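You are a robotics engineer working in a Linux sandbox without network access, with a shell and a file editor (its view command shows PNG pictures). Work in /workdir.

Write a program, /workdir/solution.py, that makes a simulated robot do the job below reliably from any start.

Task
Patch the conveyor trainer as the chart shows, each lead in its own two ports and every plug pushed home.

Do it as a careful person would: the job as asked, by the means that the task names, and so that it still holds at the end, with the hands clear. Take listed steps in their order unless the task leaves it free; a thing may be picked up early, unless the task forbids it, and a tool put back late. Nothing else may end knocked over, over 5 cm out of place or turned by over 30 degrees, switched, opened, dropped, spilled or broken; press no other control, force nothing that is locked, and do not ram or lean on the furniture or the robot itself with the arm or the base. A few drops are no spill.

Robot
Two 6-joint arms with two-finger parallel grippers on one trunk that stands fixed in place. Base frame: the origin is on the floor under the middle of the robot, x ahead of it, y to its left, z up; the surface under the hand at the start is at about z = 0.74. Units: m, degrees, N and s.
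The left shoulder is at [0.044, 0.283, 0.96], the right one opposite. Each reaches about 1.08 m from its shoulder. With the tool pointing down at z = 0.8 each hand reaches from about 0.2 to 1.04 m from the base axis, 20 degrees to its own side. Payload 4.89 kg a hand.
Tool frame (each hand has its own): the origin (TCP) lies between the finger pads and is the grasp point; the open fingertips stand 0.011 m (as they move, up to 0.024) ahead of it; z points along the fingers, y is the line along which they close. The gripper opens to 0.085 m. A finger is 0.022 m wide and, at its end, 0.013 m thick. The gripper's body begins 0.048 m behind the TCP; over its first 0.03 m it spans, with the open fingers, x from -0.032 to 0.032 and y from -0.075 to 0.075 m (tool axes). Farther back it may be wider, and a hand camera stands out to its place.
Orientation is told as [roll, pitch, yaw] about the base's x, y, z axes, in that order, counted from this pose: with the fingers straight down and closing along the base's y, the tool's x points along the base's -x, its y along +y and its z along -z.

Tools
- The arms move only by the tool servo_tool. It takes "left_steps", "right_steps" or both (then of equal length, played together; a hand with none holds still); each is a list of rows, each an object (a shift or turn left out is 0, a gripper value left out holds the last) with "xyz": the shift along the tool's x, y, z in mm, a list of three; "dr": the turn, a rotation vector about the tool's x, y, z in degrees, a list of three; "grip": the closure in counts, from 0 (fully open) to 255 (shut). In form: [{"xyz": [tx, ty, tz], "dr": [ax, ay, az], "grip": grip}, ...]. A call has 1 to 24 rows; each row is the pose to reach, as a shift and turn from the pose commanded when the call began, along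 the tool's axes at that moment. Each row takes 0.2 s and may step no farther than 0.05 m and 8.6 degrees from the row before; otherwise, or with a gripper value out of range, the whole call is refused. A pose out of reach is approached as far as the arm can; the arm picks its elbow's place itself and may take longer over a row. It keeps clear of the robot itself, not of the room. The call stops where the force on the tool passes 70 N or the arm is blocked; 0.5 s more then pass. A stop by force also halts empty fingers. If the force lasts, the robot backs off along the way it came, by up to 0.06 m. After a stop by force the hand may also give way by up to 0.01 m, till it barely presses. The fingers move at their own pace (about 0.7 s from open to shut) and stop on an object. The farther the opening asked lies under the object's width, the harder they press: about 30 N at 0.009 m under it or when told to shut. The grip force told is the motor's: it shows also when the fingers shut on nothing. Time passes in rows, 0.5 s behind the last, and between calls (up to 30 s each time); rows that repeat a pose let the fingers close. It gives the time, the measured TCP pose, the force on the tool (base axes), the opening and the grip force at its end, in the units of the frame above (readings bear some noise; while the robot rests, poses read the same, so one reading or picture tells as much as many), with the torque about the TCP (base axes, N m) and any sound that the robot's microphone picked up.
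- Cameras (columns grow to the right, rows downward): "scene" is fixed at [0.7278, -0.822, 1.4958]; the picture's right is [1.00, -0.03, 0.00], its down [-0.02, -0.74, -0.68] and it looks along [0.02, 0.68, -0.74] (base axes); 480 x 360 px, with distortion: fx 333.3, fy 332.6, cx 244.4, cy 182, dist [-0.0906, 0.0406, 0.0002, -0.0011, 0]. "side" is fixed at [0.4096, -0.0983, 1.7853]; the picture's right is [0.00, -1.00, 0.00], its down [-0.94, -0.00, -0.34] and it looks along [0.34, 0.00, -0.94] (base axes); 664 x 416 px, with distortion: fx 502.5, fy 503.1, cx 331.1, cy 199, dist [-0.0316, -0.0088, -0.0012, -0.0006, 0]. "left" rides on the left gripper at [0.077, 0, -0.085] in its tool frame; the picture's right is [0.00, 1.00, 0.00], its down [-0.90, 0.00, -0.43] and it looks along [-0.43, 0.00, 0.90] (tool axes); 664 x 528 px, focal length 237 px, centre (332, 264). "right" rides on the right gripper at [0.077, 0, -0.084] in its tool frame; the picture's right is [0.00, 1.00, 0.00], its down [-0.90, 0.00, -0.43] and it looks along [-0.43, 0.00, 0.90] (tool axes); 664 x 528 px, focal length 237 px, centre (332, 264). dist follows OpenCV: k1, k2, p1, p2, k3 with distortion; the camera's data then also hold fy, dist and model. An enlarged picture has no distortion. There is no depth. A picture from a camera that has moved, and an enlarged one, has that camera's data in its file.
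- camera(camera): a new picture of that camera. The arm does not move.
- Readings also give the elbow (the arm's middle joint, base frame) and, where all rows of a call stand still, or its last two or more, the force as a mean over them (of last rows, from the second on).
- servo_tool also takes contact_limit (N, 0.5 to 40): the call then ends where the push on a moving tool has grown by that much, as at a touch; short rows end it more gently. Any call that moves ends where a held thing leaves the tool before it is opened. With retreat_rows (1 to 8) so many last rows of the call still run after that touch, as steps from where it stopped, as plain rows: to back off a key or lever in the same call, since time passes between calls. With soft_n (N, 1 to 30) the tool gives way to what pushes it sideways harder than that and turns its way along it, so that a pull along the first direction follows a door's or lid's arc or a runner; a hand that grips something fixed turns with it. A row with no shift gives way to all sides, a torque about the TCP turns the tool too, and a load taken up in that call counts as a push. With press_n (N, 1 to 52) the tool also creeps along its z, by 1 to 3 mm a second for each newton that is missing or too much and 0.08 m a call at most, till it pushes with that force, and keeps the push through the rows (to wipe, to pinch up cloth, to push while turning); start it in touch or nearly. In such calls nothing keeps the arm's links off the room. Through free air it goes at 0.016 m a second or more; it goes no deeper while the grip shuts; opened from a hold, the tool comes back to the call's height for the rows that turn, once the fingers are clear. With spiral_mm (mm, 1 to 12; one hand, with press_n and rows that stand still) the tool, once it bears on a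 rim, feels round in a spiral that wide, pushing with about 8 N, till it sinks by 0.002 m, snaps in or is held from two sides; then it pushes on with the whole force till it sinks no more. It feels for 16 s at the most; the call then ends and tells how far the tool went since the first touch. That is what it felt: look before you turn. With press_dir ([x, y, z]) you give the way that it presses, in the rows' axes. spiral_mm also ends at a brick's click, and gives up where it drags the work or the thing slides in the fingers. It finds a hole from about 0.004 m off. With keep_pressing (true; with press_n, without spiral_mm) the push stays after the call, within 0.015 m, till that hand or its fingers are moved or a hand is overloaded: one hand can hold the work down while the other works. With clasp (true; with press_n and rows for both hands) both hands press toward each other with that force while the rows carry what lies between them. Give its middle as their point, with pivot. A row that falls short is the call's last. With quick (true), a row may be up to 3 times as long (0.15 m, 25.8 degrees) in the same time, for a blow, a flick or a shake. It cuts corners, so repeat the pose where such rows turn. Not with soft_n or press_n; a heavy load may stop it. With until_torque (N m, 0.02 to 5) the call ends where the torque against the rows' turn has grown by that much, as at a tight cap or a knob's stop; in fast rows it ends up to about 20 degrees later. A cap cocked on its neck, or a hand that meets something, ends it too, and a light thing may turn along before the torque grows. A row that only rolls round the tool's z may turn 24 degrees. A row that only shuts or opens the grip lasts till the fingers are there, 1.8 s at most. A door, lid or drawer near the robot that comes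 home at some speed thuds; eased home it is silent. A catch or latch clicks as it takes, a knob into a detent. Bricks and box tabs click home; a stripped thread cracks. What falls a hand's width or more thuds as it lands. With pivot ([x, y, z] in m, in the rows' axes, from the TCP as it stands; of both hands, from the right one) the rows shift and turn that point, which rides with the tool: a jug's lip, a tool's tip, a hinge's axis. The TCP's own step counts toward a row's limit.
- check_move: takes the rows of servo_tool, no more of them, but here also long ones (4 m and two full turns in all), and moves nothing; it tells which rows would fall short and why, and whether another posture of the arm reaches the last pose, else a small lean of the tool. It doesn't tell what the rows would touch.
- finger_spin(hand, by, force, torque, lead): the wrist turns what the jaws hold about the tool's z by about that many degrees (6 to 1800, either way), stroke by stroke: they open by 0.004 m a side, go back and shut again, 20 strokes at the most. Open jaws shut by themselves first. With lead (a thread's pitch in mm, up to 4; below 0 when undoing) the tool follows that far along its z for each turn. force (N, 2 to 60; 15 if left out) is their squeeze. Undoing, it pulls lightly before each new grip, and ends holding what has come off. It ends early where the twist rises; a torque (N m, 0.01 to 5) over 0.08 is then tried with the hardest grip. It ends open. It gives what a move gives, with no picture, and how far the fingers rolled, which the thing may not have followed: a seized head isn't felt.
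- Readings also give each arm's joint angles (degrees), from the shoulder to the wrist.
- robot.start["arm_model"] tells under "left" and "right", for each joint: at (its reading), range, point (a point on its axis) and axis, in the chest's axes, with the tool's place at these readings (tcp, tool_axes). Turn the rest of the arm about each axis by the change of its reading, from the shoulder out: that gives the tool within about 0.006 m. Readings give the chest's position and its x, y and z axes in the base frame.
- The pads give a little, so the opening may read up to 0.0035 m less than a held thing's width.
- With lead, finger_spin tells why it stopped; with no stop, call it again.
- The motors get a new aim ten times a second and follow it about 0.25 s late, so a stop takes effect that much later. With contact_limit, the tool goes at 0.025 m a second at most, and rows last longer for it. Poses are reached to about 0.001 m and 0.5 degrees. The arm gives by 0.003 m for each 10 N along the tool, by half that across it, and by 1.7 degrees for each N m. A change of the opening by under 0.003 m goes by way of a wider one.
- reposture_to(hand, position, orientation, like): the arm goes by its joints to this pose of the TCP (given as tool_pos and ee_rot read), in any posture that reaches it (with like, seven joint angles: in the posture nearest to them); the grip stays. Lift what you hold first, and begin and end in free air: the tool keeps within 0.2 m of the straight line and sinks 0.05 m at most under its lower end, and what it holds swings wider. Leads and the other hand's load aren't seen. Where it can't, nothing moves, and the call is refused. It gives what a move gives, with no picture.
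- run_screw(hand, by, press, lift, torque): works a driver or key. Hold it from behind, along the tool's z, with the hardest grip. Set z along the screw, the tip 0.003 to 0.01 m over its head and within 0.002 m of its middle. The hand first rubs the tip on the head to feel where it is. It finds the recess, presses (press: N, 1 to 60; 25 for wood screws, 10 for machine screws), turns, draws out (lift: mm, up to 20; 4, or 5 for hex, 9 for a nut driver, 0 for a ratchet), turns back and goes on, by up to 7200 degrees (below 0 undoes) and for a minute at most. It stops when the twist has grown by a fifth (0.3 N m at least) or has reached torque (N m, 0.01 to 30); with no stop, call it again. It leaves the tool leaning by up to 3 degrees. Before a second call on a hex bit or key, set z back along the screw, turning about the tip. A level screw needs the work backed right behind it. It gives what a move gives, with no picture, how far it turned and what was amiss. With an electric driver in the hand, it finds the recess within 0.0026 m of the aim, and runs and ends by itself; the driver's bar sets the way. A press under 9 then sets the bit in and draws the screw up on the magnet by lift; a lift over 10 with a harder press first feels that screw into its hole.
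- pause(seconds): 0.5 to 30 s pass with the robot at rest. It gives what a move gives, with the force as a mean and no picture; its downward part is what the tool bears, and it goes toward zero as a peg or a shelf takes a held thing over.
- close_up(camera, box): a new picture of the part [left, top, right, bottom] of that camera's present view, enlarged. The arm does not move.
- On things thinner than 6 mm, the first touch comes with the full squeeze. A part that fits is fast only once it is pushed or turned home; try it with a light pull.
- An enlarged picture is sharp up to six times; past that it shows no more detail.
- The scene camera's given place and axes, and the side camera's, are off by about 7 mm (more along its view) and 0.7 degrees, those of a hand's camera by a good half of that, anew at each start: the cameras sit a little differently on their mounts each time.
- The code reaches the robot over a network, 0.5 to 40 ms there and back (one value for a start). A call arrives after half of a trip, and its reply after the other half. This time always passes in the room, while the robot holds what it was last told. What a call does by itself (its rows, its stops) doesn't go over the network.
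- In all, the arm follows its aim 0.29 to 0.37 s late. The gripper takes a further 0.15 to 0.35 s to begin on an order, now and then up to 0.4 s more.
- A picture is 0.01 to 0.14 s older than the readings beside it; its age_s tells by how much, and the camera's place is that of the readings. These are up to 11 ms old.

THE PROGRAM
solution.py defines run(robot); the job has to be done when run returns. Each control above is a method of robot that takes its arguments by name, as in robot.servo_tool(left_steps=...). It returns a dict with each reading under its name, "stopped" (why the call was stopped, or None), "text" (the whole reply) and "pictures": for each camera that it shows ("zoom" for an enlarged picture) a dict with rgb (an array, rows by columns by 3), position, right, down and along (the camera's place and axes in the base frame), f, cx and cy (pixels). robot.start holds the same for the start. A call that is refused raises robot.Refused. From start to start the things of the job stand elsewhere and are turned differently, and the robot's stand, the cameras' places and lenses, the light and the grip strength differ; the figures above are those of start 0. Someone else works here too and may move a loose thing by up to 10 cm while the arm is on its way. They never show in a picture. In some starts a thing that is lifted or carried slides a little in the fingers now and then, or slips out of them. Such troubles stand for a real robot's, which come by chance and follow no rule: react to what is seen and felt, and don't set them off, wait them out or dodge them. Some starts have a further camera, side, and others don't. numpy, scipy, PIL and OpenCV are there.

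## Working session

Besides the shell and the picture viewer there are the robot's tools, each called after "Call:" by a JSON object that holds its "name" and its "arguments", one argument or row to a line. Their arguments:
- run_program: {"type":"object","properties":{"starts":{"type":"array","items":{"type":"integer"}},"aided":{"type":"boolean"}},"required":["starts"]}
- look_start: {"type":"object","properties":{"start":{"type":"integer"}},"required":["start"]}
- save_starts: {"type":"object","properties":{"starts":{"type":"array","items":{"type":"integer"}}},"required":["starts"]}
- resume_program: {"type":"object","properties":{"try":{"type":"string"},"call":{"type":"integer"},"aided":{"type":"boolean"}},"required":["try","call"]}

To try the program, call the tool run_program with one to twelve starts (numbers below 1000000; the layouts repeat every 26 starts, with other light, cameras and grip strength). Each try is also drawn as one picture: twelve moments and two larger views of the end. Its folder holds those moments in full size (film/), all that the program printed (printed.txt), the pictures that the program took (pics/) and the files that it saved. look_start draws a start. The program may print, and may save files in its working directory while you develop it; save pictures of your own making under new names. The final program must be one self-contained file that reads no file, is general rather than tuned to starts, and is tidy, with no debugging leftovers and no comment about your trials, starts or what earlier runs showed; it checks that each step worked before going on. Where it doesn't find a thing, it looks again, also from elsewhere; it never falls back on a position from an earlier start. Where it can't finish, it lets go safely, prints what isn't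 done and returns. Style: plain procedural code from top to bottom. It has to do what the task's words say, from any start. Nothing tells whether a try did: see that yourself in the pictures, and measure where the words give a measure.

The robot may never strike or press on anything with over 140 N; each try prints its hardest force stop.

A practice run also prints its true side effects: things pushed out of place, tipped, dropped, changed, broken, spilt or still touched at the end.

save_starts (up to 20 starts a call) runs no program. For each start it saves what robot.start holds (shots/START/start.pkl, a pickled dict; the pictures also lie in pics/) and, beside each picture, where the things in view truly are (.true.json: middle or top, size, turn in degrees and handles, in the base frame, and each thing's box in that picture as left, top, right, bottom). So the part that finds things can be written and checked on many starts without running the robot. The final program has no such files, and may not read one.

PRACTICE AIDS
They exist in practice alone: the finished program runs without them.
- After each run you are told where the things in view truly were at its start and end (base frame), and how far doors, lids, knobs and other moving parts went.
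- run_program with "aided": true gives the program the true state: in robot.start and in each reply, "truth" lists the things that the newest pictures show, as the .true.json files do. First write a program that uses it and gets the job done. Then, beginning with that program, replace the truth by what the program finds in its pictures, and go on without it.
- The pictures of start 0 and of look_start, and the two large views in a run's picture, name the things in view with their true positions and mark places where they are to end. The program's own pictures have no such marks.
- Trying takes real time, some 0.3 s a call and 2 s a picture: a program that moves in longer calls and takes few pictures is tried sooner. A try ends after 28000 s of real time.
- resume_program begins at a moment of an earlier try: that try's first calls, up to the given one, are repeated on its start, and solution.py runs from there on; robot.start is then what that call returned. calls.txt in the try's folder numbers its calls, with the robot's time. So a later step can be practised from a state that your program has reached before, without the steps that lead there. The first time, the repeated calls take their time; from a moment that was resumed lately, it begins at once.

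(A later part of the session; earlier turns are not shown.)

View /workdir/tmp/side0.png

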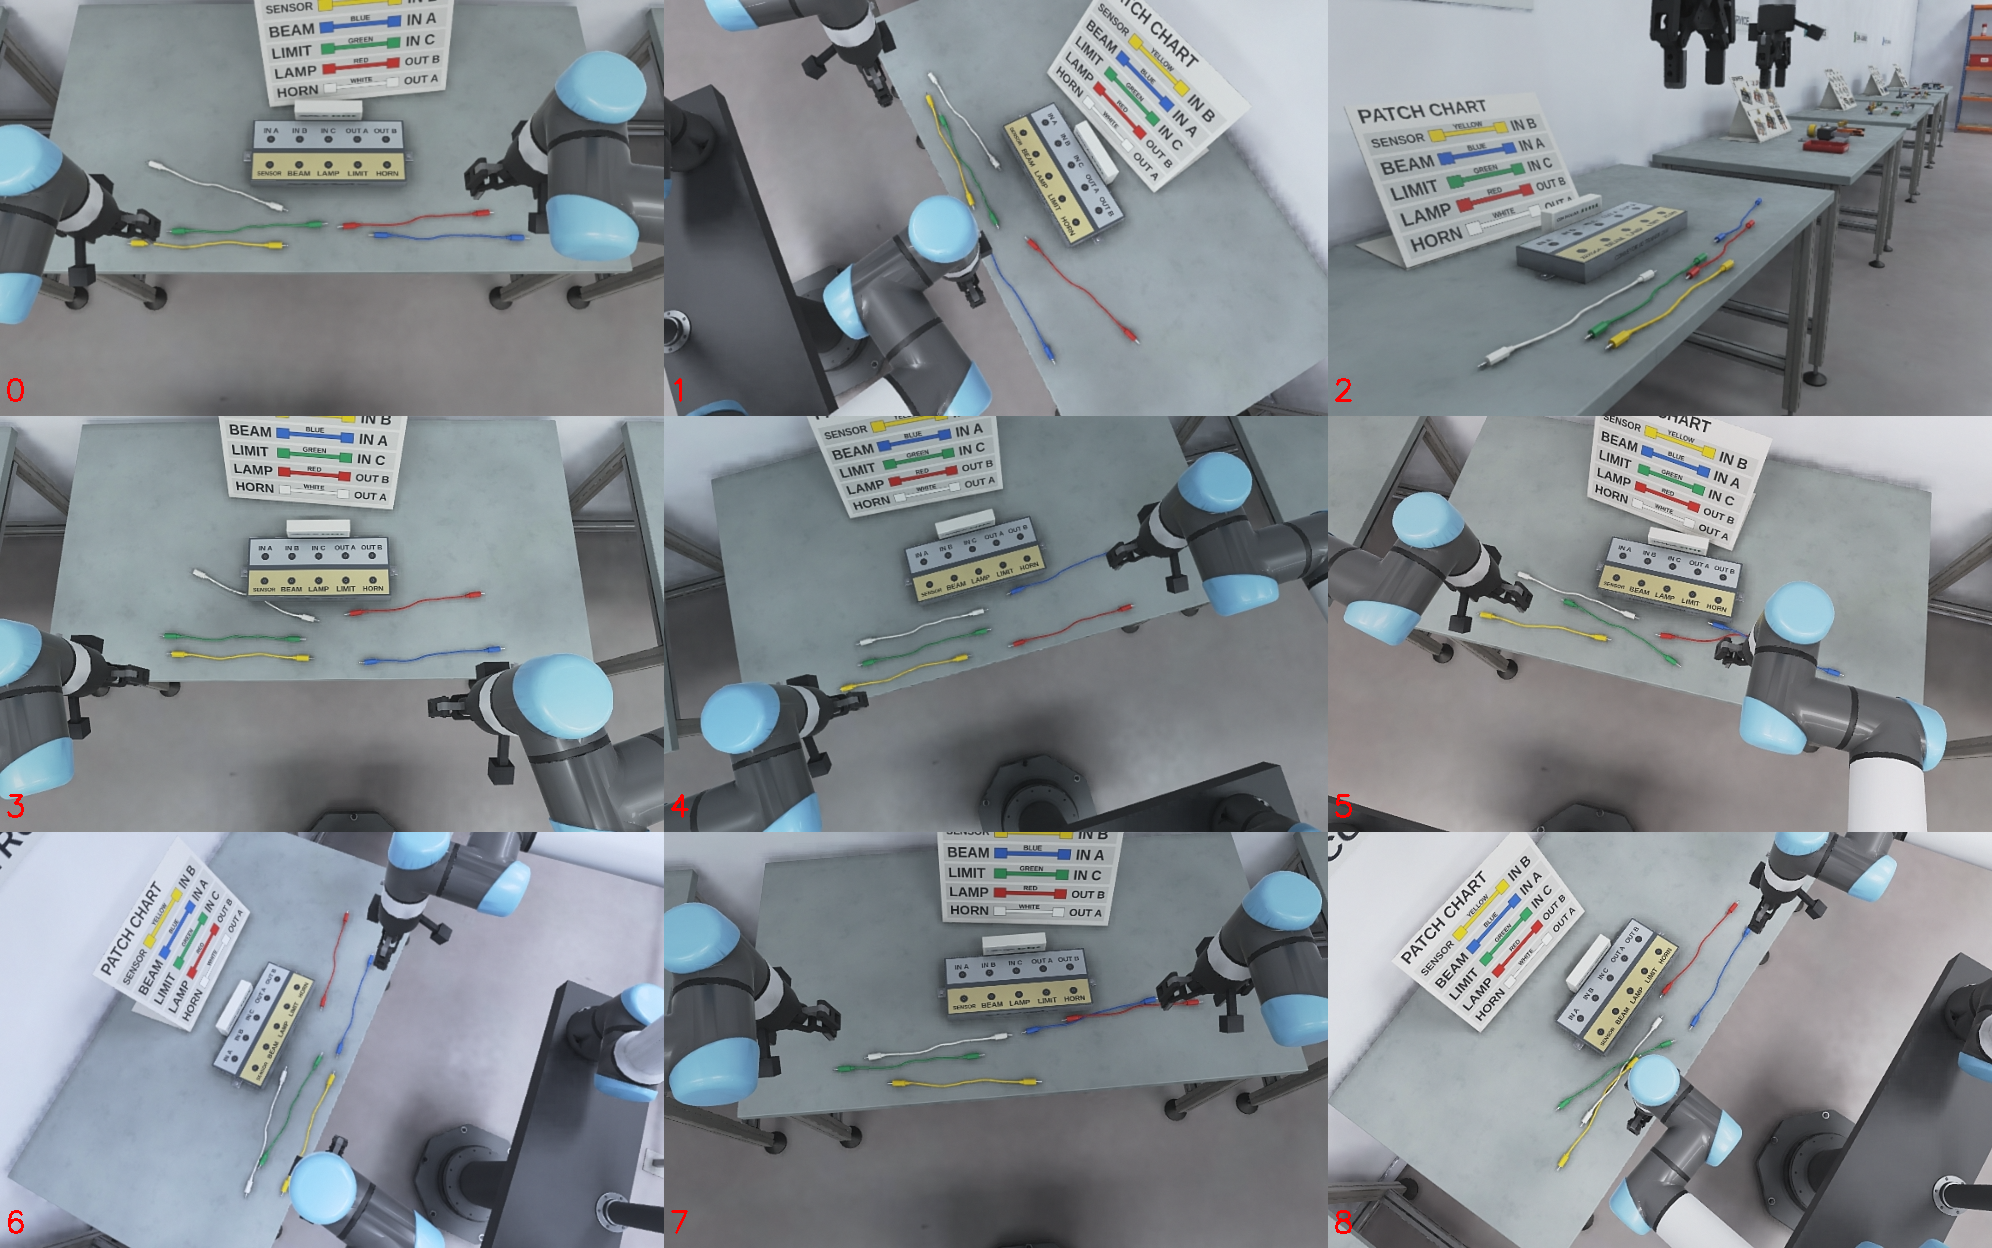

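View /workdir/tmp/side9.png

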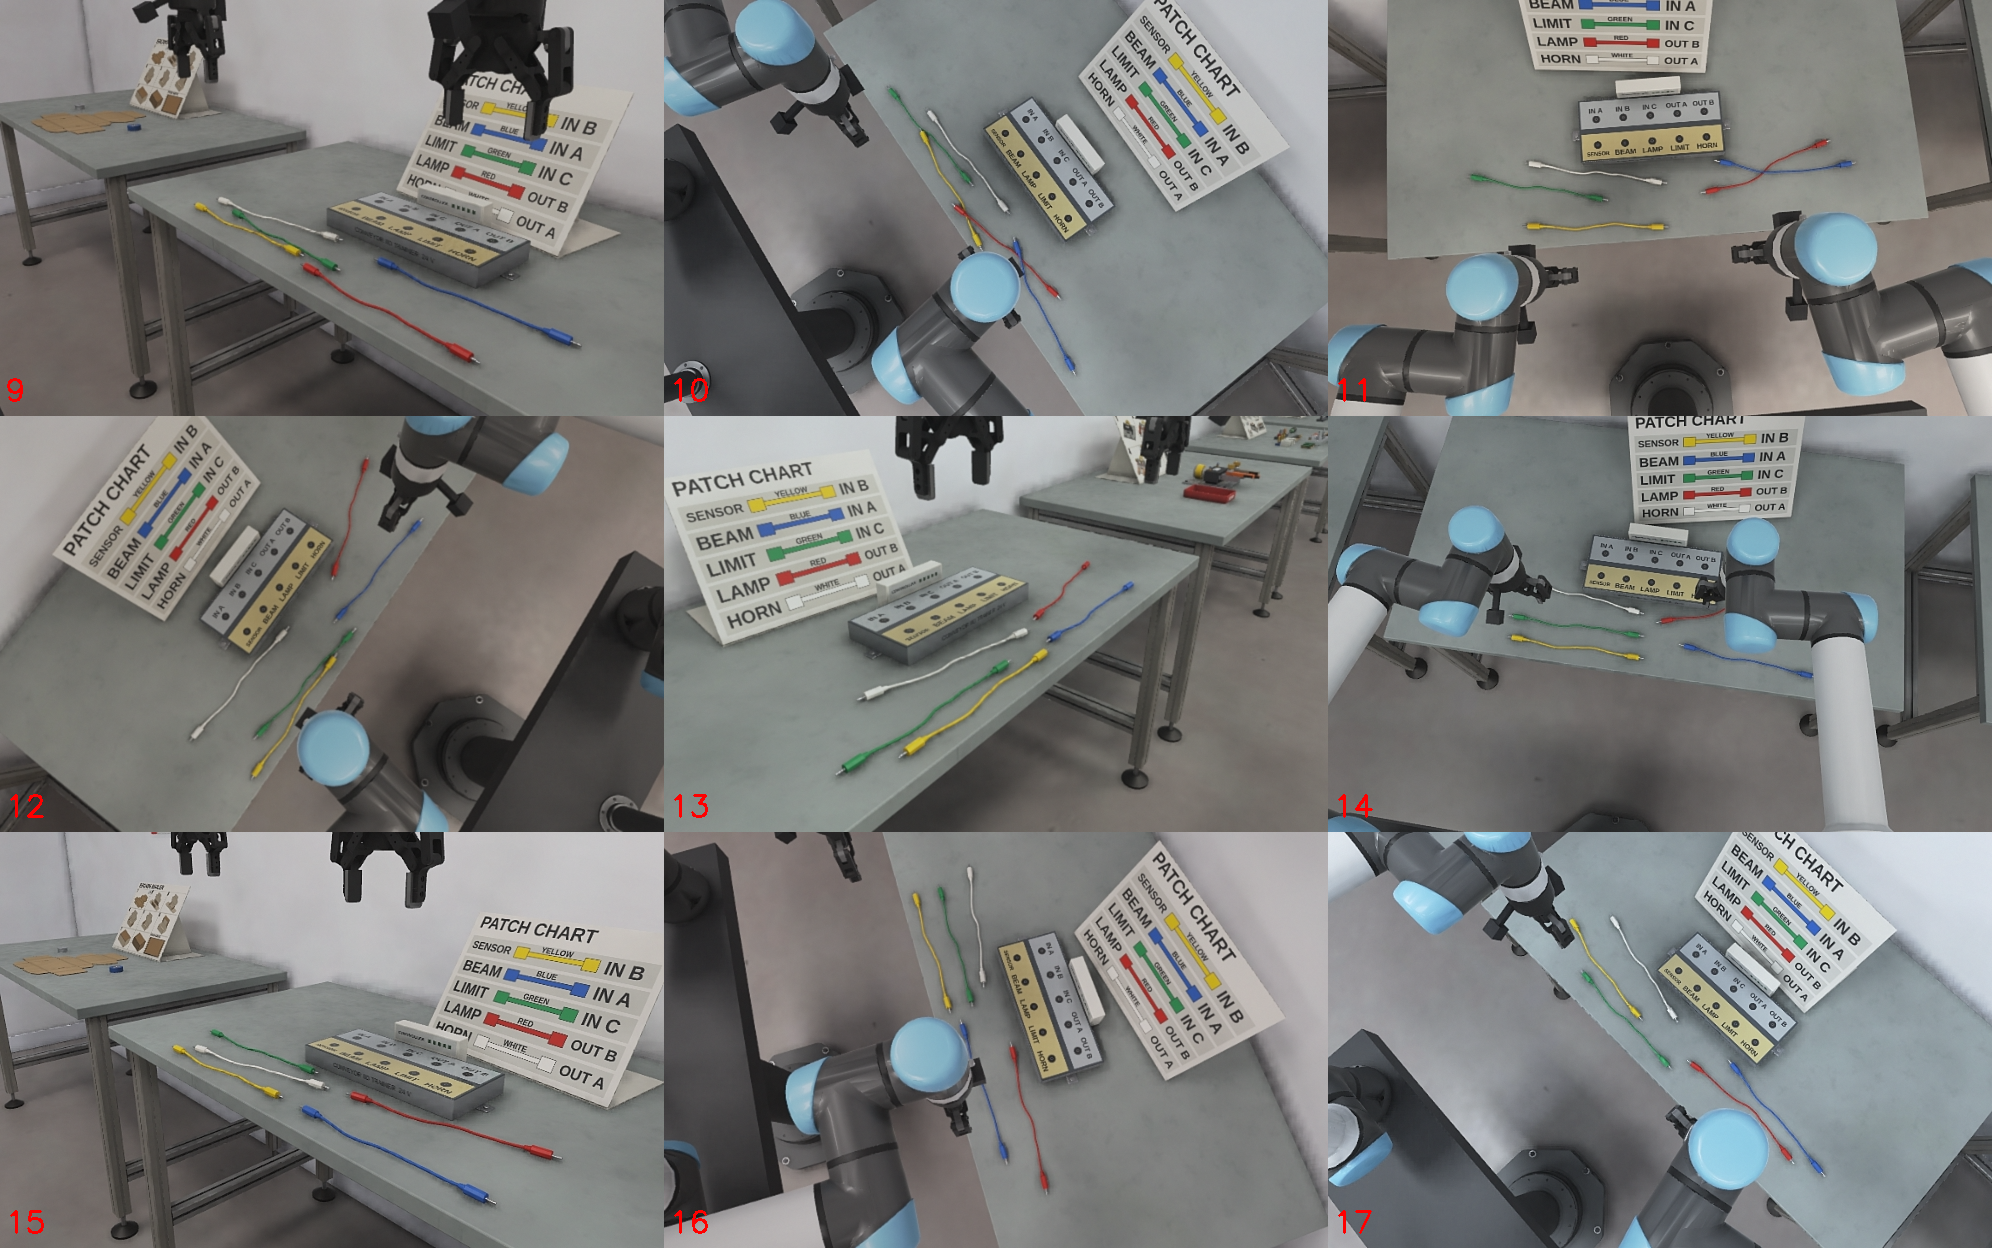

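View /workdir/tmp/side18.png

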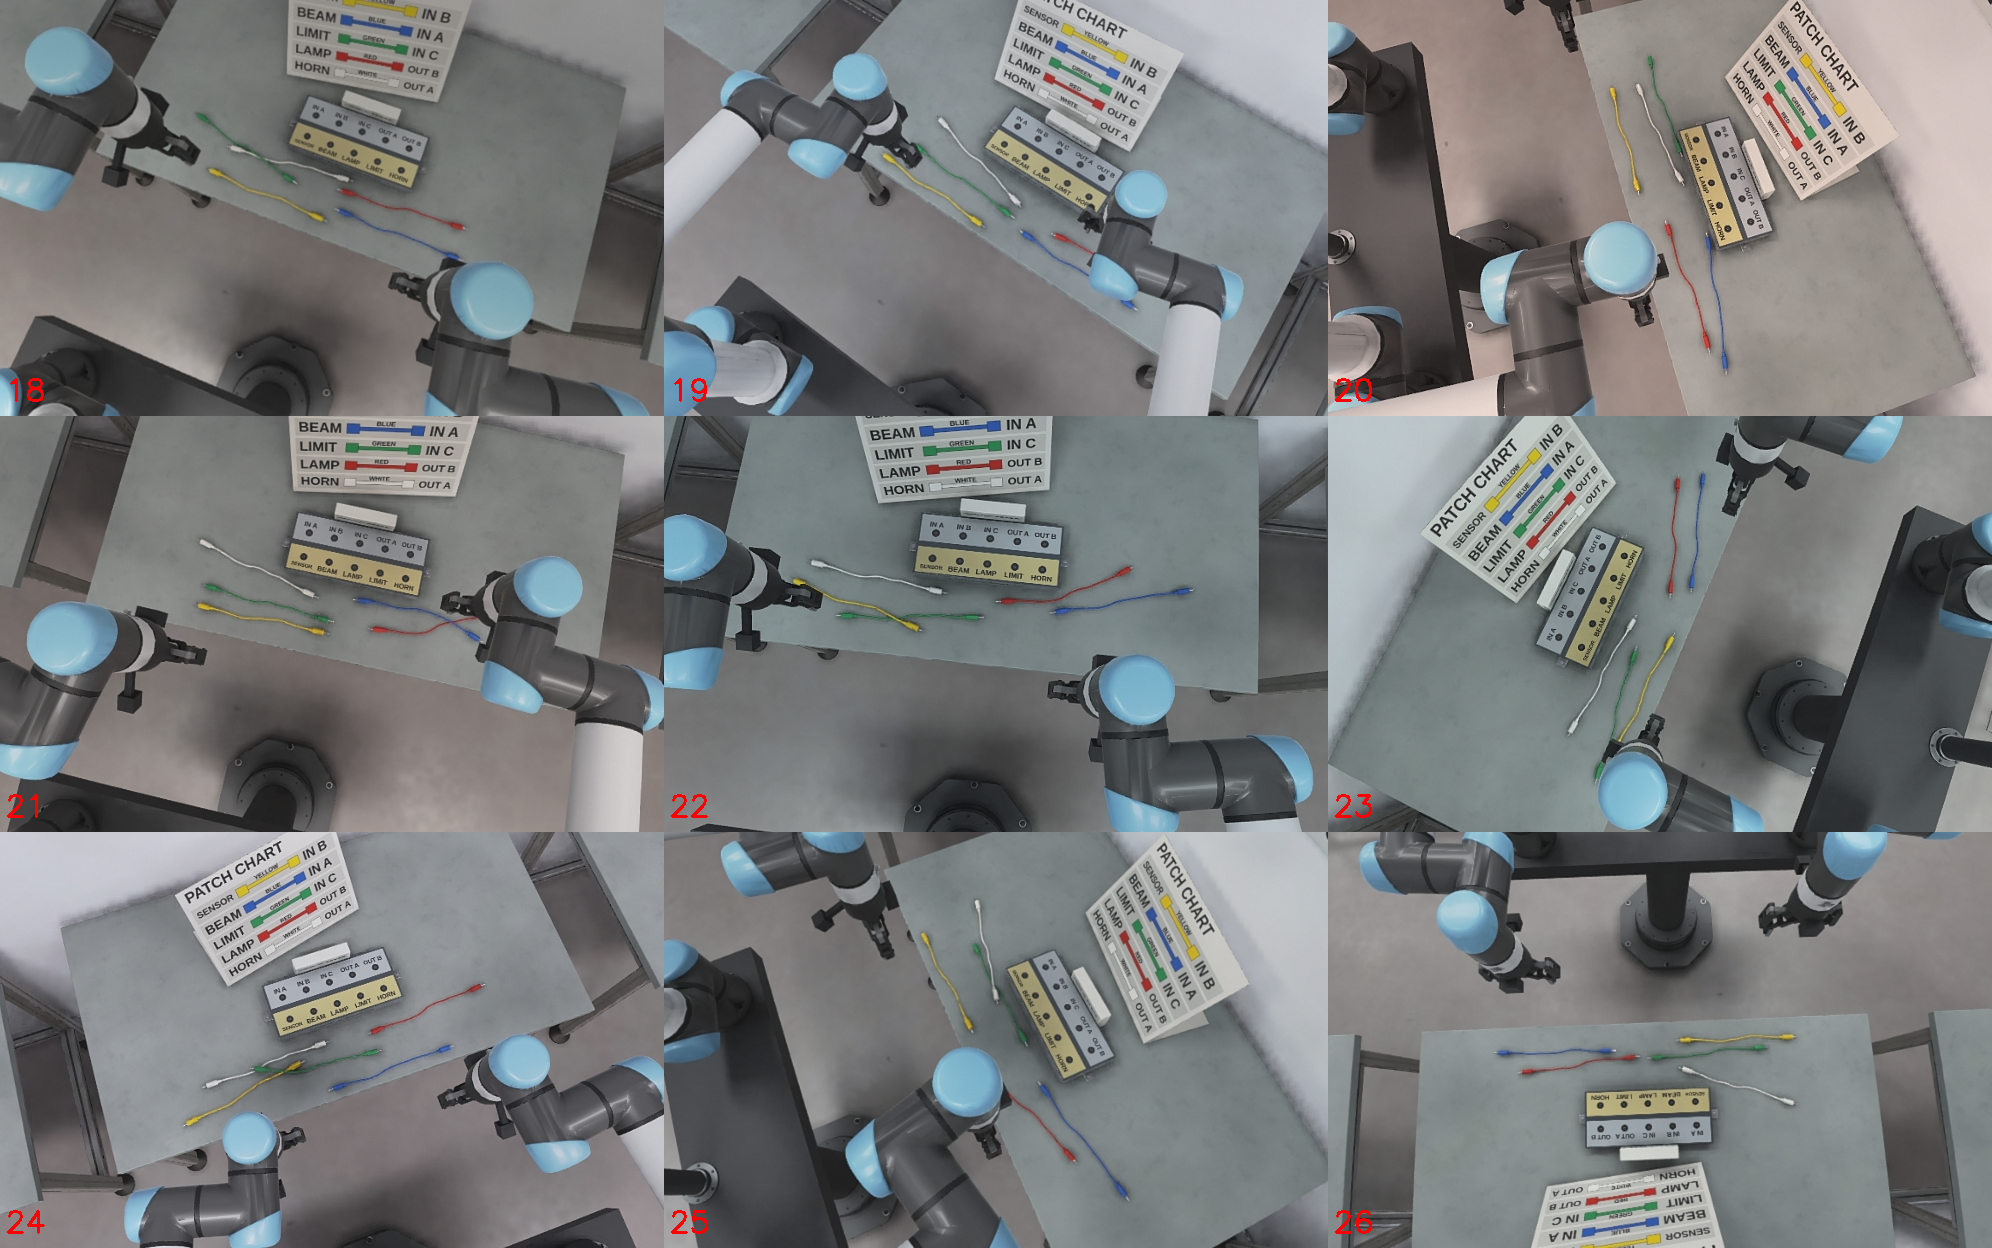

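```bash
cd /workdir; cat > tmp/stat.py <<'E'
import pickle,json,numpy as np,glob
names=set()
for s in range(0,28):
    d=pickle.load(open(f'shots/{s}/start.pkl','rb'))
    T={}
    for f in glob.glob(f'shots/{s}/pics/*.true.json'):
        for t in json.load(open(f))['things']:
            names.add(t['name'])
            if 'plug' in t['name']: T[(t['name'][:1],tuple(t['centre']))]=t
    print(s,list(d['pictures']),d['left_tool_pos'],d['right_tool_pos'],d['chest position'])
    print('    ',' '.join(f"{k[0]}({k[1][0]:.2f},{k[1][1]:.2f},{k[1][2]:.3f};{t['yaw']:.0f},{t['tilt']})" for k,t in sorted(T.items())))
print(names)
E
python3 tmp/stat.py
cat > solution.py <<'E'
import json, pickle
import numpy as np
def run(robot):
    s=robot.start
    print(list(s.keys()))
    print(s.get('arm_model'))
    print(s.get('truth'))
    print([m for m in dir(robot) if not m.startswith('_')])
    r=robot.close_up(camera='side',box=[230,85,430,210])
    print(r['text']); print({k:v for k,v in r['pictures']['zoom'].items() if k!='rgb'}, r['pictures']['zoom']['rgb'].shape)
    r=robot.close_up(camera='left',box=[140,220,251,308])
    print({k:v for k,v in r['pictures']['zoom'].items() if k!='rgb'}, r['pictures']['zoom']['rgb'].shape)
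    r=robot.servo_tool(left_steps=[{'xyz':[-20*i,0,10*i],'dr':[0,0,0],'grip':200} for i in range(1,11)])
    print(r['text']); print(list(r.keys()), list(r['pictures']))
    r=robot.camera(camera='left')
    print(r['text']); print(list(r.keys()))
    r=robot.check_move(left_steps=[{'xyz':[-500,0,0]}])
    print(r)
E
```

```text
0 ['scene', 'right', 'left', 'side'] [0.6214, 0.2192, 1.0392] [0.6776, -0.3657, 1.0856] [-0.0, -0.0002, 0.9607]
     b(0.70,-0.51,0.746;179,90) b(0.71,-0.21,0.746;179,90) g(0.72,0.22,0.746;-176,90) g(0.73,-0.07,0.746;-176,90) r(0.73,-0.14,0.746;-174,90) r(0.76,-0.44,0.746;-174,90) w(0.77,0.01,0.746;161,90) w(0.87,0.29,0.746;161,90) y(0.69,0.01,0.746;180,90) y(0.69,0.31,0.746;180,90)
1 ['scene', 'right', 'left', 'side'] [0.5343, 0.1701, 1.0686] [0.5255, -0.1974, 1.005] [-0.0015, -0.0003, 0.9599]
     b(0.60,-0.11,0.746;-177,90) b(0.62,-0.40,0.746;-177,90) g(0.65,-0.08,0.746;180,90) g(0.65,0.22,0.746;180,90) r(0.70,-0.17,0.746;-161,90) r(0.80,-0.45,0.746;-161,90) w(0.68,0.34,0.746;-172,90) w(0.72,0.05,0.746;-172,90) y(0.62,-0.01,0.746;175,90) y(0.65,0.28,0.746;175,90)
2 ['scene', 'right', 'left', 'side'] [0.5408, 0.1515, 1.0668] [0.6538, -0.4184, 1.033] [0.0009, 0.0002, 0.9591]
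     b(0.68,-0.23,0.746;-178,90) b(0.71,-0.52,0.746;-171,90) g(0.66,-0.11,0.746;-179,90) g(0.66,0.18,0.746;-179,90) r(0.64,-0.05,0.746;-177,90) r(0.66,-0.34,0.746;-176,90) w(0.70,0.00,0.746;176,90) w(0.72,0.30,0.746;176,90) y(0.61,-0.11,0.746;177,90) y(0.62,0.19,0.746;177,90)
3 ['scene', 'right', 'left', 'side'] [0.5994, 0.4395, 1.0255] [0.5432, -0.1374, 1.1039] [0.0003, 0.0009, 0.9597]
     b(0.67,-0.02,0.746;-174,90) b(0.70,-0.31,0.746;-174,90) g(0.72,0.16,0.746;179,90) g(0.73,0.45,0.746;179,90) r(0.79,0.01,0.746;-171,90) r(0.83,-0.28,0.746;-171,90) w(0.78,0.12,0.746;-15,89) w(0.89,0.40,0.746;156,90) y(0.68,0.14,0.746;178,90) y(0.69,0.43,0.746;178,90)
4 ['scene', 'right', 'left', 'side'] [0.551, 0.3256, 1.049] [0.6687, -0.2826, 1.0573] [0.0005, -0.0, 0.9617]
     b(0.74,-0.08,0.746;-172,90) b(0.78,-0.37,0.746;-172,90) g(0.66,0.03,0.746;-179,90) g(0.66,0.33,0.746;-179,90) r(0.61,-0.05,0.746;-177,90) r(0.62,-0.34,0.746;-177,90) w(0.71,0.03,0.746;-180,90) w(0.72,0.32,0.746;-180,90) y(0.61,0.10,0.746;180,90) y(0.62,0.39,0.746;180,90)
5 ['scene', 'right', 'left', 'side'] [0.6091, 0.1752, 1.0279] [0.5953, -0.3039, 1.0277] [-0.001, 0.001, 0.9599]
     b(0.70,-0.53,0.746;175,90) b(0.76,-0.24,0.746;-97,88) g(0.64,-0.15,0.746;159,90) g(0.73,0.13,0.746;169,90) r(0.70,-0.12,0.746;-172,90) r(0.76,-0.41,0.746;-174,90) w(0.73,-0.03,0.746;172,90) w(0.77,0.27,0.746;173,90) y(0.65,0.32,0.746;-178,90) y(0.66,0.03,0.746;-178,90)
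6 ['scene', 'right', 'left', 'side'] [0.5773, 0.1894, 1.0419] [0.6374, -0.2641, 1.0972] [-0.0003, -0.0007, 0.9595]
     b(0.68,-0.12,0.746;-175,90) b(0.70,-0.41,0.746;-174,90) g(0.72,-0.07,0.746;177,90) g(0.74,0.23,0.746;177,90) r(0.78,-0.23,0.746;-169,90) r(0.83,-0.52,0.746;-169,90) w(0.74,0.30,0.746;-171,90) w(0.79,0.01,0.746;-171,90) y(0.66,0.26,0.746;-178,90) y(0.67,-0.03,0.746;-178,90)
7 ['scene', 'right', 'left', 'side'] [0.6221, 0.37, 1.0956] [0.6481, -0.2698, 1.0444] [-0.0006, 0.0002, 0.9595]
     b(0.73,-0.02,0.746;-169,90) b(0.78,-0.31,0.746;-169,90) g(0.67,0.41,0.746;-178,90) g(0.68,0.12,0.746;-178,90) r(0.75,-0.12,0.746;-85,88) r(0.77,-0.42,0.746;180,90) w(0.69,0.34,0.746;-174,90) w(0.72,0.05,0.746;-174,90) y(0.61,-0.01,0.746;176,90) y(0.63,0.29,0.746;176,90)
8 ['scene', 'right', 'left', 'side'] [0.586, 0.2226, 1.0081] [0.603, -0.2226, 1.075] [-0.0001, 0.0004, 0.9607]
     b(0.63,-0.03,0.746;-176,90) b(0.65,-0.33,0.746;-176,90) g(0.66,0.06,0.746;-35,90) g(0.79,0.32,0.746;164,90) r(0.72,-0.36,0.746;177,90) r(0.74,-0.06,0.746;176,90) w(0.71,0.02,0.746;177,90) w(0.72,0.32,0.747;-92,87) y(0.70,0.14,0.747;-165,88) y(0.71,0.43,0.746;180,90)
9 ['scene', 'right', 'left', 'side'] [0.5817, 0.282, 1.0296] [0.6074, -0.2702, 1.0295] [0.0001, -0.0002, 0.959]
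     b(0.72,-0.03,0.746;-178,90) b(0.73,-0.32,0.746;-178,90) g(0.65,0.03,0.746;178,90) g(0.67,0.32,0.746;178,90) r(0.61,-0.26,0.746;179,90) r(0.62,0.04,0.746;179,90) w(0.69,0.40,0.746;-171,90) w(0.73,0.11,0.746;-171,90) y(0.63,0.41,0.746;-178,90) y(0.64,0.11,0.746;-178,90)
10 ['scene', 'right', 'left', 'side'] [0.5295, 0.1813, 1.059] [0.5704, -0.2057, 1.0292] [-0.0, 0.001, 0.9601]
     b(0.62,-0.45,0.746;173,90) b(0.68,-0.16,0.747;-172,88) g(0.64,0.34,0.746;-174,90) g(0.67,0.04,0.746;-174,90) r(0.61,-0.01,0.748;11,83) r(0.68,-0.30,0.746;-168,90) w(0.69,0.23,0.746;-177,90) w(0.70,-0.06,0.746;-177,90) y(0.61,-0.10,0.746;168,90) y(0.64,0.20,0.746;174,90)
11 ['scene', 'right', 'left', 'side'] [0.5174, 0.2162, 1.0258] [0.5301, -0.1817, 1.0985] [0.001, -0.0005, 0.9605]
     b(0.72,-0.46,0.746;5,90) b(0.75,-0.17,0.746;164,90) g(0.69,0.14,0.746;167,90) g(0.76,0.43,0.746;167,90) r(0.69,-0.13,0.746;-170,90) r(0.78,-0.41,0.746;-162,90) w(0.72,-0.00,0.746;168,90) w(0.78,0.29,0.746;168,90) y(0.61,0.00,0.746;176,90) y(0.63,0.30,0.746;176,90)
12 ['scene', 'right', 'left', 'side'] [0.5267, 0.1919, 1.035] [0.6435, -0.1973, 1.0782] [0.0005, 0.0, 0.9597]
     b(0.63,-0.33,0.746;175,90) b(0.66,-0.03,0.746;175,90) g(0.61,-0.00,0.746;173,90) g(0.65,0.29,0.746;173,90) r(0.73,-0.11,0.746;-160,90) r(0.83,-0.40,0.746;-160,90) w(0.74,0.09,0.746;175,90) w(0.77,0.38,0.746;175,90) y(0.61,0.37,0.746;-179,90) y(0.61,0.07,0.746;-179,90)
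13 ['scene', 'right', 'left', 'side'] [0.6105, 0.3268, 1.0707] [0.5471, -0.1273, 1.0184] [-0.0003, 0.0003, 0.9602]
     b(0.63,-0.25,0.746;180,90) b(0.64,0.05,0.746;180,90) g(0.65,0.18,0.746;180,90) g(0.65,0.48,0.746;180,90) r(0.71,-0.01,0.746;-168,90) r(0.77,-0.30,0.746;-168,90) w(0.69,0.07,0.746;169,90) w(0.75,0.36,0.746;169,90) y(0.62,0.41,0.746;-179,90) y(0.62,0.11,0.746;-179,90)
14 ['scene', 'right', 'left', 'side'] [0.6394, 0.1893, 1.0416] [0.6776, -0.2309, 1.045] [-0.0008, -0.0005, 0.9602]
     b(0.64,-0.46,0.746;175,90) b(0.66,-0.17,0.746;175,90) g(0.68,-0.03,0.746;180,90) g(0.68,0.27,0.746;180,90) r(0.72,-0.10,0.746;-161,90) r(0.82,-0.38,0.746;-161,90) w(0.74,-0.02,0.746;172,90) w(0.78,0.28,0.746;172,90) y(0.62,-0.04,0.746;179,90) y(0.63,0.26,0.746;179,90)
15 ['scene', 'right', 'left', 'side'] [0.6432, 0.3019, 1.096] [0.6082, -0.1558, 1.0792] [-0.0001, -0.0007, 0.96]
     b(0.63,-0.30,0.746;-179,90) b(0.63,-0.01,0.746;-180,90) g(0.73,0.42,0.746;-178,90) g(0.74,0.12,0.746;-178,90) r(0.72,-0.02,0.746;-169,90) r(0.77,-0.31,0.746;-169,90) w(0.65,0.35,0.746;-169,90) w(0.71,0.06,0.746;-169,90) y(0.62,0.38,0.746;-178,90) y(0.63,0.09,0.746;-178,90)
16 ['scene', 'right', 'left', 'side'] [0.5215, 0.2048, 1.0425] [0.5897, -0.2786, 1.0364] [0.0003, -0.0003, 0.9595]
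     b(0.64,-0.10,0.746;-178,90) b(0.65,-0.39,0.746;-178,90) g(0.68,-0.02,0.746;179,90) g(0.68,0.27,0.746;179,90) r(0.71,-0.48,0.746;176,90) r(0.73,-0.18,0.746;176,90) w(0.72,0.01,0.746;171,90) w(0.77,0.31,0.746;171,90) y(0.62,0.27,0.746;-179,90) y(0.62,-0.02,0.746;-179,90)
17 ['scene', 'right', 'left', 'side'] [0.6115, 0.2915, 1.0585] [0.5282, -0.1874, 1.0958] [-0.0005, -0.0003, 0.9598]
     b(0.70,-0.43,0.746;173,90) b(0.74,-0.13,0.746;173,90) g(0.63,-0.01,0.746;178,90) g(0.64,0.29,0.746;177,90) r(0.67,-0.07,0.746;-172,90) r(0.67,-0.36,0.746;172,90) w(0.73,0.07,0.746;167,90) w(0.80,0.35,0.746;167,90) y(0.66,0.13,0.746;175,90) y(0.72,0.42,0.746;165,90)
18 ['scene', 'right', 'left', 'side'] [0.5833, 0.2797, 1.1071] [0.5131, -0.2247, 1.0757] [-0.0001, -0.0004, 0.9613]
     b(0.65,-0.32,0.746;179,90) b(0.66,-0.03,0.746;179,90) g(0.69,0.13,0.746;176,90) g(0.77,0.42,0.746;164,90) r(0.71,-0.01,0.746;-176,90) r(0.73,-0.31,0.746;-176,90) w(0.72,0.30,0.746;177,90) w(0.74,0.00,0.746;-175,90) y(0.63,0.03,0.746;177,90) y(0.64,0.32,0.746;177,90)
19 ['scene', 'right', 'left', 'side'] [0.5546, 0.3277, 1.0757] [0.6634, -0.1241, 1.0092] [0.0008, 0.0013, 0.9606]
     b(0.64,-0.25,0.746;180,90) b(0.65,0.05,0.746;179,90) g(0.67,0.12,0.746;177,90) g(0.68,0.42,0.746;177,90) r(0.69,-0.02,0.746;-168,90) r(0.75,-0.31,0.746;-168,90) w(0.71,0.12,0.746;166,90) w(0.78,0.41,0.746;166,90) y(0.60,0.17,0.746;178,90) y(0.62,0.47,0.746;178,90)
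20 ['scene', 'right', 'left', 'side'] [0.6127, 0.2157, 1.0847] [0.605, -0.3226, 1.0802] [0.0004, -0.0008, 0.9597]
     b(0.75,-0.53,0.746;168,90) b(0.81,-0.24,0.746;172,90) g(0.81,0.03,0.746;-178,90) g(0.82,0.32,0.746;175,90) r(0.72,-0.18,0.746;-178,90) r(0.72,-0.47,0.746;179,90) w(0.76,0.24,0.746;-175,90) w(0.79,-0.05,0.746;-171,90) y(0.67,-0.04,0.746;178,90) y(0.68,0.25,0.746;178,90)
21 ['scene', 'right', 'left', 'side'] [0.5317, 0.1754, 1.092] [0.7155, -0.3369, 1.0108] [-0.0007, -0.0014, 0.9602]
     b(0.71,-0.43,0.746;-111,88) b(0.74,-0.14,0.746;-175,90) g(0.67,-0.05,0.746;177,90) g(0.69,0.24,0.746;177,90) r(0.68,-0.19,0.746;-170,90) r(0.77,-0.47,0.746;-156,90) w(0.73,-0.00,0.746;167,90) w(0.80,0.28,0.746;167,90) y(0.64,-0.05,0.746;-180,90) y(0.64,0.25,0.746;-180,90)
22 ['scene', 'right', 'left', 'side'] [0.6205, 0.3102, 1.0738] [0.5205, -0.2075, 1.0582] [-0.0005, -0.0008, 0.96]
     b(0.72,-0.18,0.746;-165,90) b(0.80,-0.47,0.746;-165,90) g(0.66,0.32,0.746;-174,90) g(0.69,0.02,0.746;-174,90) r(0.73,-0.05,0.746;-172,90) r(0.84,-0.33,0.746;-146,90) w(0.74,0.11,0.746;174,90) w(0.78,0.41,0.746;174,90) y(0.65,0.15,0.746;-108,88) y(0.73,0.44,0.746;165,90)
23 ['scene', 'right', 'left', 'side'] [0.575, 0.2615, 1.0535] [0.6001, -0.2472, 1.0934] [-0.0003, -0.0018, 0.9596]
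     b(0.62,-0.14,0.746;-163,90) b(0.71,-0.42,0.746;-163,90) g(0.65,0.39,0.746;-172,90) g(0.69,0.09,0.746;-172,90) r(0.67,-0.10,0.746;-160,90) r(0.77,-0.38,0.746;-160,90) w(0.72,0.02,0.746;175,90) w(0.75,0.32,0.746;175,90) y(0.61,0.02,0.746;177,90) y(0.63,0.32,0.746;177,90)
24 ['scene', 'right', 'left', 'side'] [0.5388, 0.1542, 1.0446] [0.5057, -0.2411, 1.1115] [0.0004, 0.0001, 0.9597]
     b(0.66,-0.03,0.746;-179,90) b(0.66,-0.33,0.746;-179,90) g(0.71,-0.15,0.746;174,90) g(0.77,0.14,0.750;-166,88) r(0.77,-0.17,0.746;-175,90) r(0.79,-0.47,0.746;-175,90) w(0.77,0.27,0.746;-178,90) w(0.78,-0.03,0.746;-179,90) y(0.69,0.34,0.746;-173,90) y(0.75,0.05,0.746;172,90)
25 ['scene', 'right', 'left', 'side'] [0.5037, 0.2469, 1.0685] [0.5375, -0.1594, 1.053] [-0.0006, 0.0012, 0.9598]
     b(0.72,-0.12,0.746;-168,90) b(0.78,-0.41,0.746;-168,90) g(0.73,0.33,0.746;-178,90) g(0.73,0.03,0.746;-178,90) r(0.62,-0.00,0.746;-162,90) r(0.71,-0.28,0.746;-162,90) w(0.72,0.17,0.746;-104,88) w(0.79,0.46,0.746;166,90) y(0.61,0.42,0.746;-178,90) y(0.62,0.12,0.746;-178,90)
26 ['scene', 'right', 'left', 'side'] [0.5187, 0.2119, 1.0999] [0.5913, -0.3303, 1.0591] [-0.0002, -0.0, 0.9597]
     b(0.70,-0.51,0.746;179,90) b(0.71,-0.21,0.746;179,90) g(0.72,0.22,0.746;-176,90) g(0.73,-0.07,0.746;-176,90) r(0.73,-0.14,0.746;-174,90) r(0.76,-0.44,0.746;-174,90) w(0.77,0.01,0.746;161,90) w(0.87,0.29,0.746;161,90) y(0.69,0.01,0.746;180,90) y(0.69,0.31,0.746;180,90)
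27 ['scene', 'right', 'left', 'side'] [0.6584, 0.2471, 1.0909] [0.5821, -0.1982, 1.0071] [0.0013, 0.0001, 0.9601]
     b(0.60,-0.11,0.746;-177,90) b(0.62,-0.40,0.746;-177,90) g(0.65,-0.08,0.746;180,90) g(0.65,0.22,0.746;180,90) r(0.70,-0.17,0.746;-161,90) r(0.80,-0.45,0.746;-161,90) w(0.68,0.34,0.746;-172,90) w(0.72,0.05,0.746;-172,90) y(0.62,-0.01,0.746;175,90) y(0.65,0.28,0.746;175,90)
{'yellow plug', 'green lead', 'red lead', 'blue lead', 'yellow lead', 'white lead', 'blue plug', 'red plug', 'white plug', 'green plug'}
```

Call:
{"name": "run_program", "arguments": {
  "starts": [0],
  "aided": true
}}

```text
start 0: the program ran to its end; ended at 3 s after 5 calls; force stops 0; side effects: none; picture: runs/003_start0/film.png
truly, at the start (base frame, m): yellow lead middle [0.688, 0.159, 0.743]; yellow plug middle [0.69, 0.307, 0.746], turned 180.0 degrees; yellow plug middle [0.686, 0.01, 0.746], turned 180.0 degrees; blue lead middle [0.705, -0.358, 0.743]; blue plug middle [0.708, -0.21, 0.746], turned 179.0 degrees; blue plug middle [0.702, -0.507, 0.746], turned 179.0 degrees; green lead middle [0.724, 0.075, 0.743]; green plug middle [0.717, 0.223, 0.746], turned -176.0 degrees; green plug middle [0.732, -0.074, 0.746], turned -176.0 degrees; red lead middle [0.744, -0.29, 0.743]; red plug middle [0.729, -0.143, 0.746], turned -174.0 degrees; red plug middle [0.758, -0.438, 0.746], turned -174.0 degrees; white lead middle [0.821, 0.151, 0.743]; white plug middle [0.872, 0.291, 0.746], turned 161.0 degrees; white plug middle [0.772, 0.011, 0.746], turned 161.0 degrees
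truly, at the end (base frame, m): yellow lead middle [0.688, 0.159, 0.743]; yellow plug middle [0.69, 0.307, 0.746], turned 180.0 degrees; yellow plug middle [0.686, 0.01, 0.746], turned 180.0 degrees; blue lead middle [0.705, -0.358, 0.743]; blue plug middle [0.708, -0.21, 0.746], turned 179.0 degrees; blue plug middle [0.702, -0.507, 0.746], turned 179.0 degrees; green lead middle [0.724, 0.075, 0.743]; green plug middle [0.717, 0.223, 0.746], turned -176.0 degrees; green plug middle [0.732, -0.074, 0.746], turned -176.0 degrees; red lead middle [0.744, -0.29, 0.743]; red plug middle [0.729, -0.143, 0.746], turned -174.0 degrees; red plug middle [0.758, -0.438, 0.746], turned -174.0 degrees; white lead middle [0.821, 0.151, 0.743]; white plug middle [0.872, 0.291, 0.746], turned 161.0 degrees; white plug middle [0.772, 0.011, 0.746], turned 161.0 degrees
t': 'row 1 (row 1: joint 3 at its end (1 is at the shoulder); short by 0.387 m and 0.0 degrees; no clear posture reaches the last pose from here)', 'truth': [{'name': 'yellow lead', 'centre': [0.688, 0.159, 0.743], 'corners': [[0.689, 0.284, 0.746], [0.686, 0.034, 0.746], [0.686, 0.034, 0.746], [0.689, 0.284, 0.746]], 'top_z': 0.746}, {'name': 'yellow plug', 'centre': [0.69, 0.307, 0.746], 'size': [0.012, 0.012, 0.051], 'yaw': 180.0, 'tilt': 90, 'foot_top_z': [0.74, 0.752]}, {'name': 'yellow plug', 'centre': [0.686, 0.01, 0.746], 'size': [0.012, 0.012, 0.051], 'yaw': 180.0, 'tilt': 90, 'foot_top_z': [0.74, 0.752]}, {'name': 'blue lead', 'centre': [0.705, -0.358, 0.743], 'corners': [[0.708, -0.233, 0.746], [0.703, -0.483, 0.746], [0.703, -0.483, 0.746], [0.708, -0.233, 0.746]], 'top_z': 0.746}, {'name': 'blue plug', 'centre': [0.708, -0.21, 0.746], 'size': [0.012, 0.012, 0.051], 'yaw': 179.0, 'tilt': 90, 'foot_top_z':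 [0.74, 0.752]}, {'name': 'blue plug', 'centre': [0.702, -0.507, 0.746], 'size': [0.012, 0.012, 0.051], 'yaw': 179.0, 'tilt': 90, 'foot_top_z': [0.74, 0.752]}, {'name': 'green lead', 'centre': [0.724, 0.075, 0.743], 'corners': [[0.718, 0.2, 0.746], [0.731, -0.05, 0.746], [0.731, -0.05, 0.746], [0.718, 0.2, 0.746]], 'top_z': 0.746}, {'name': 'green plug', 'centre': [0.717, 0.223, 0.746], 'size': [0.012, 0.012, 0.051], 'yaw': -176.0, 'tilt': 90, 'foot_top_z': [0.74, 0.752]}, {'name': 'green plug', 'centre': [0.732, -0.074, 0.746], 'size': [0.012, 0.012, 0.051], 'yaw': -176.0, 'tilt': 90, 'foot_top_z': [0.74, 0.752]}, {'name': 'red lead', 'centre': [0.744, -0.29, 0.743], 'corners': [[0.731, -0.166, 0.746], [0.756, -0.415, 0.746], [0.756, -0.415, 0.746], [0.731, -0.166, 0.746]], 'top_z': 0.746}, {'name': 'red plug', 'centre': [0.729, -0.143, 0.746], 'size': [0.012, 0.012, 0.051], 'yaw': -174.0, 'tilt': 90, 'foot_top_z': [0.74, 0.752]}, {'name': 'red plug', 'centre': [0.758, -0.438, 0.746], 'size': [0.012, 0.012, 0.051], 'yaw': -174.0, 'tilt': 90, 'foot_top_z': [0.74, 0.752]}, {'name': 'white lead', 'centre': [0.821, 0.151, 0.743], 'corners': [[0.779, 0.034, 0.746], [0.779, 0.034, 0.746], [0.864, 0.269, 0.746], [0.864, 0.269, 0.746]], 'top_z': 0.746}, {'name': 'white plug', 'centre': [0.872, 0.291, 0.746], 'size': [0.012, 0.012, 0.051], 'yaw': 161.0, 'tilt': 90, 'foot_top_z': [0.74, 0.752]}, {'name': 'white plug', 'centre': [0.772, 0.011, 0.746], 'size': [0.012, 0.012, 0.051], 'yaw': 161.0, 'tilt': 90, 'foot_top_z': [0.74, 0.752]}], 'pictures': {}}
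```

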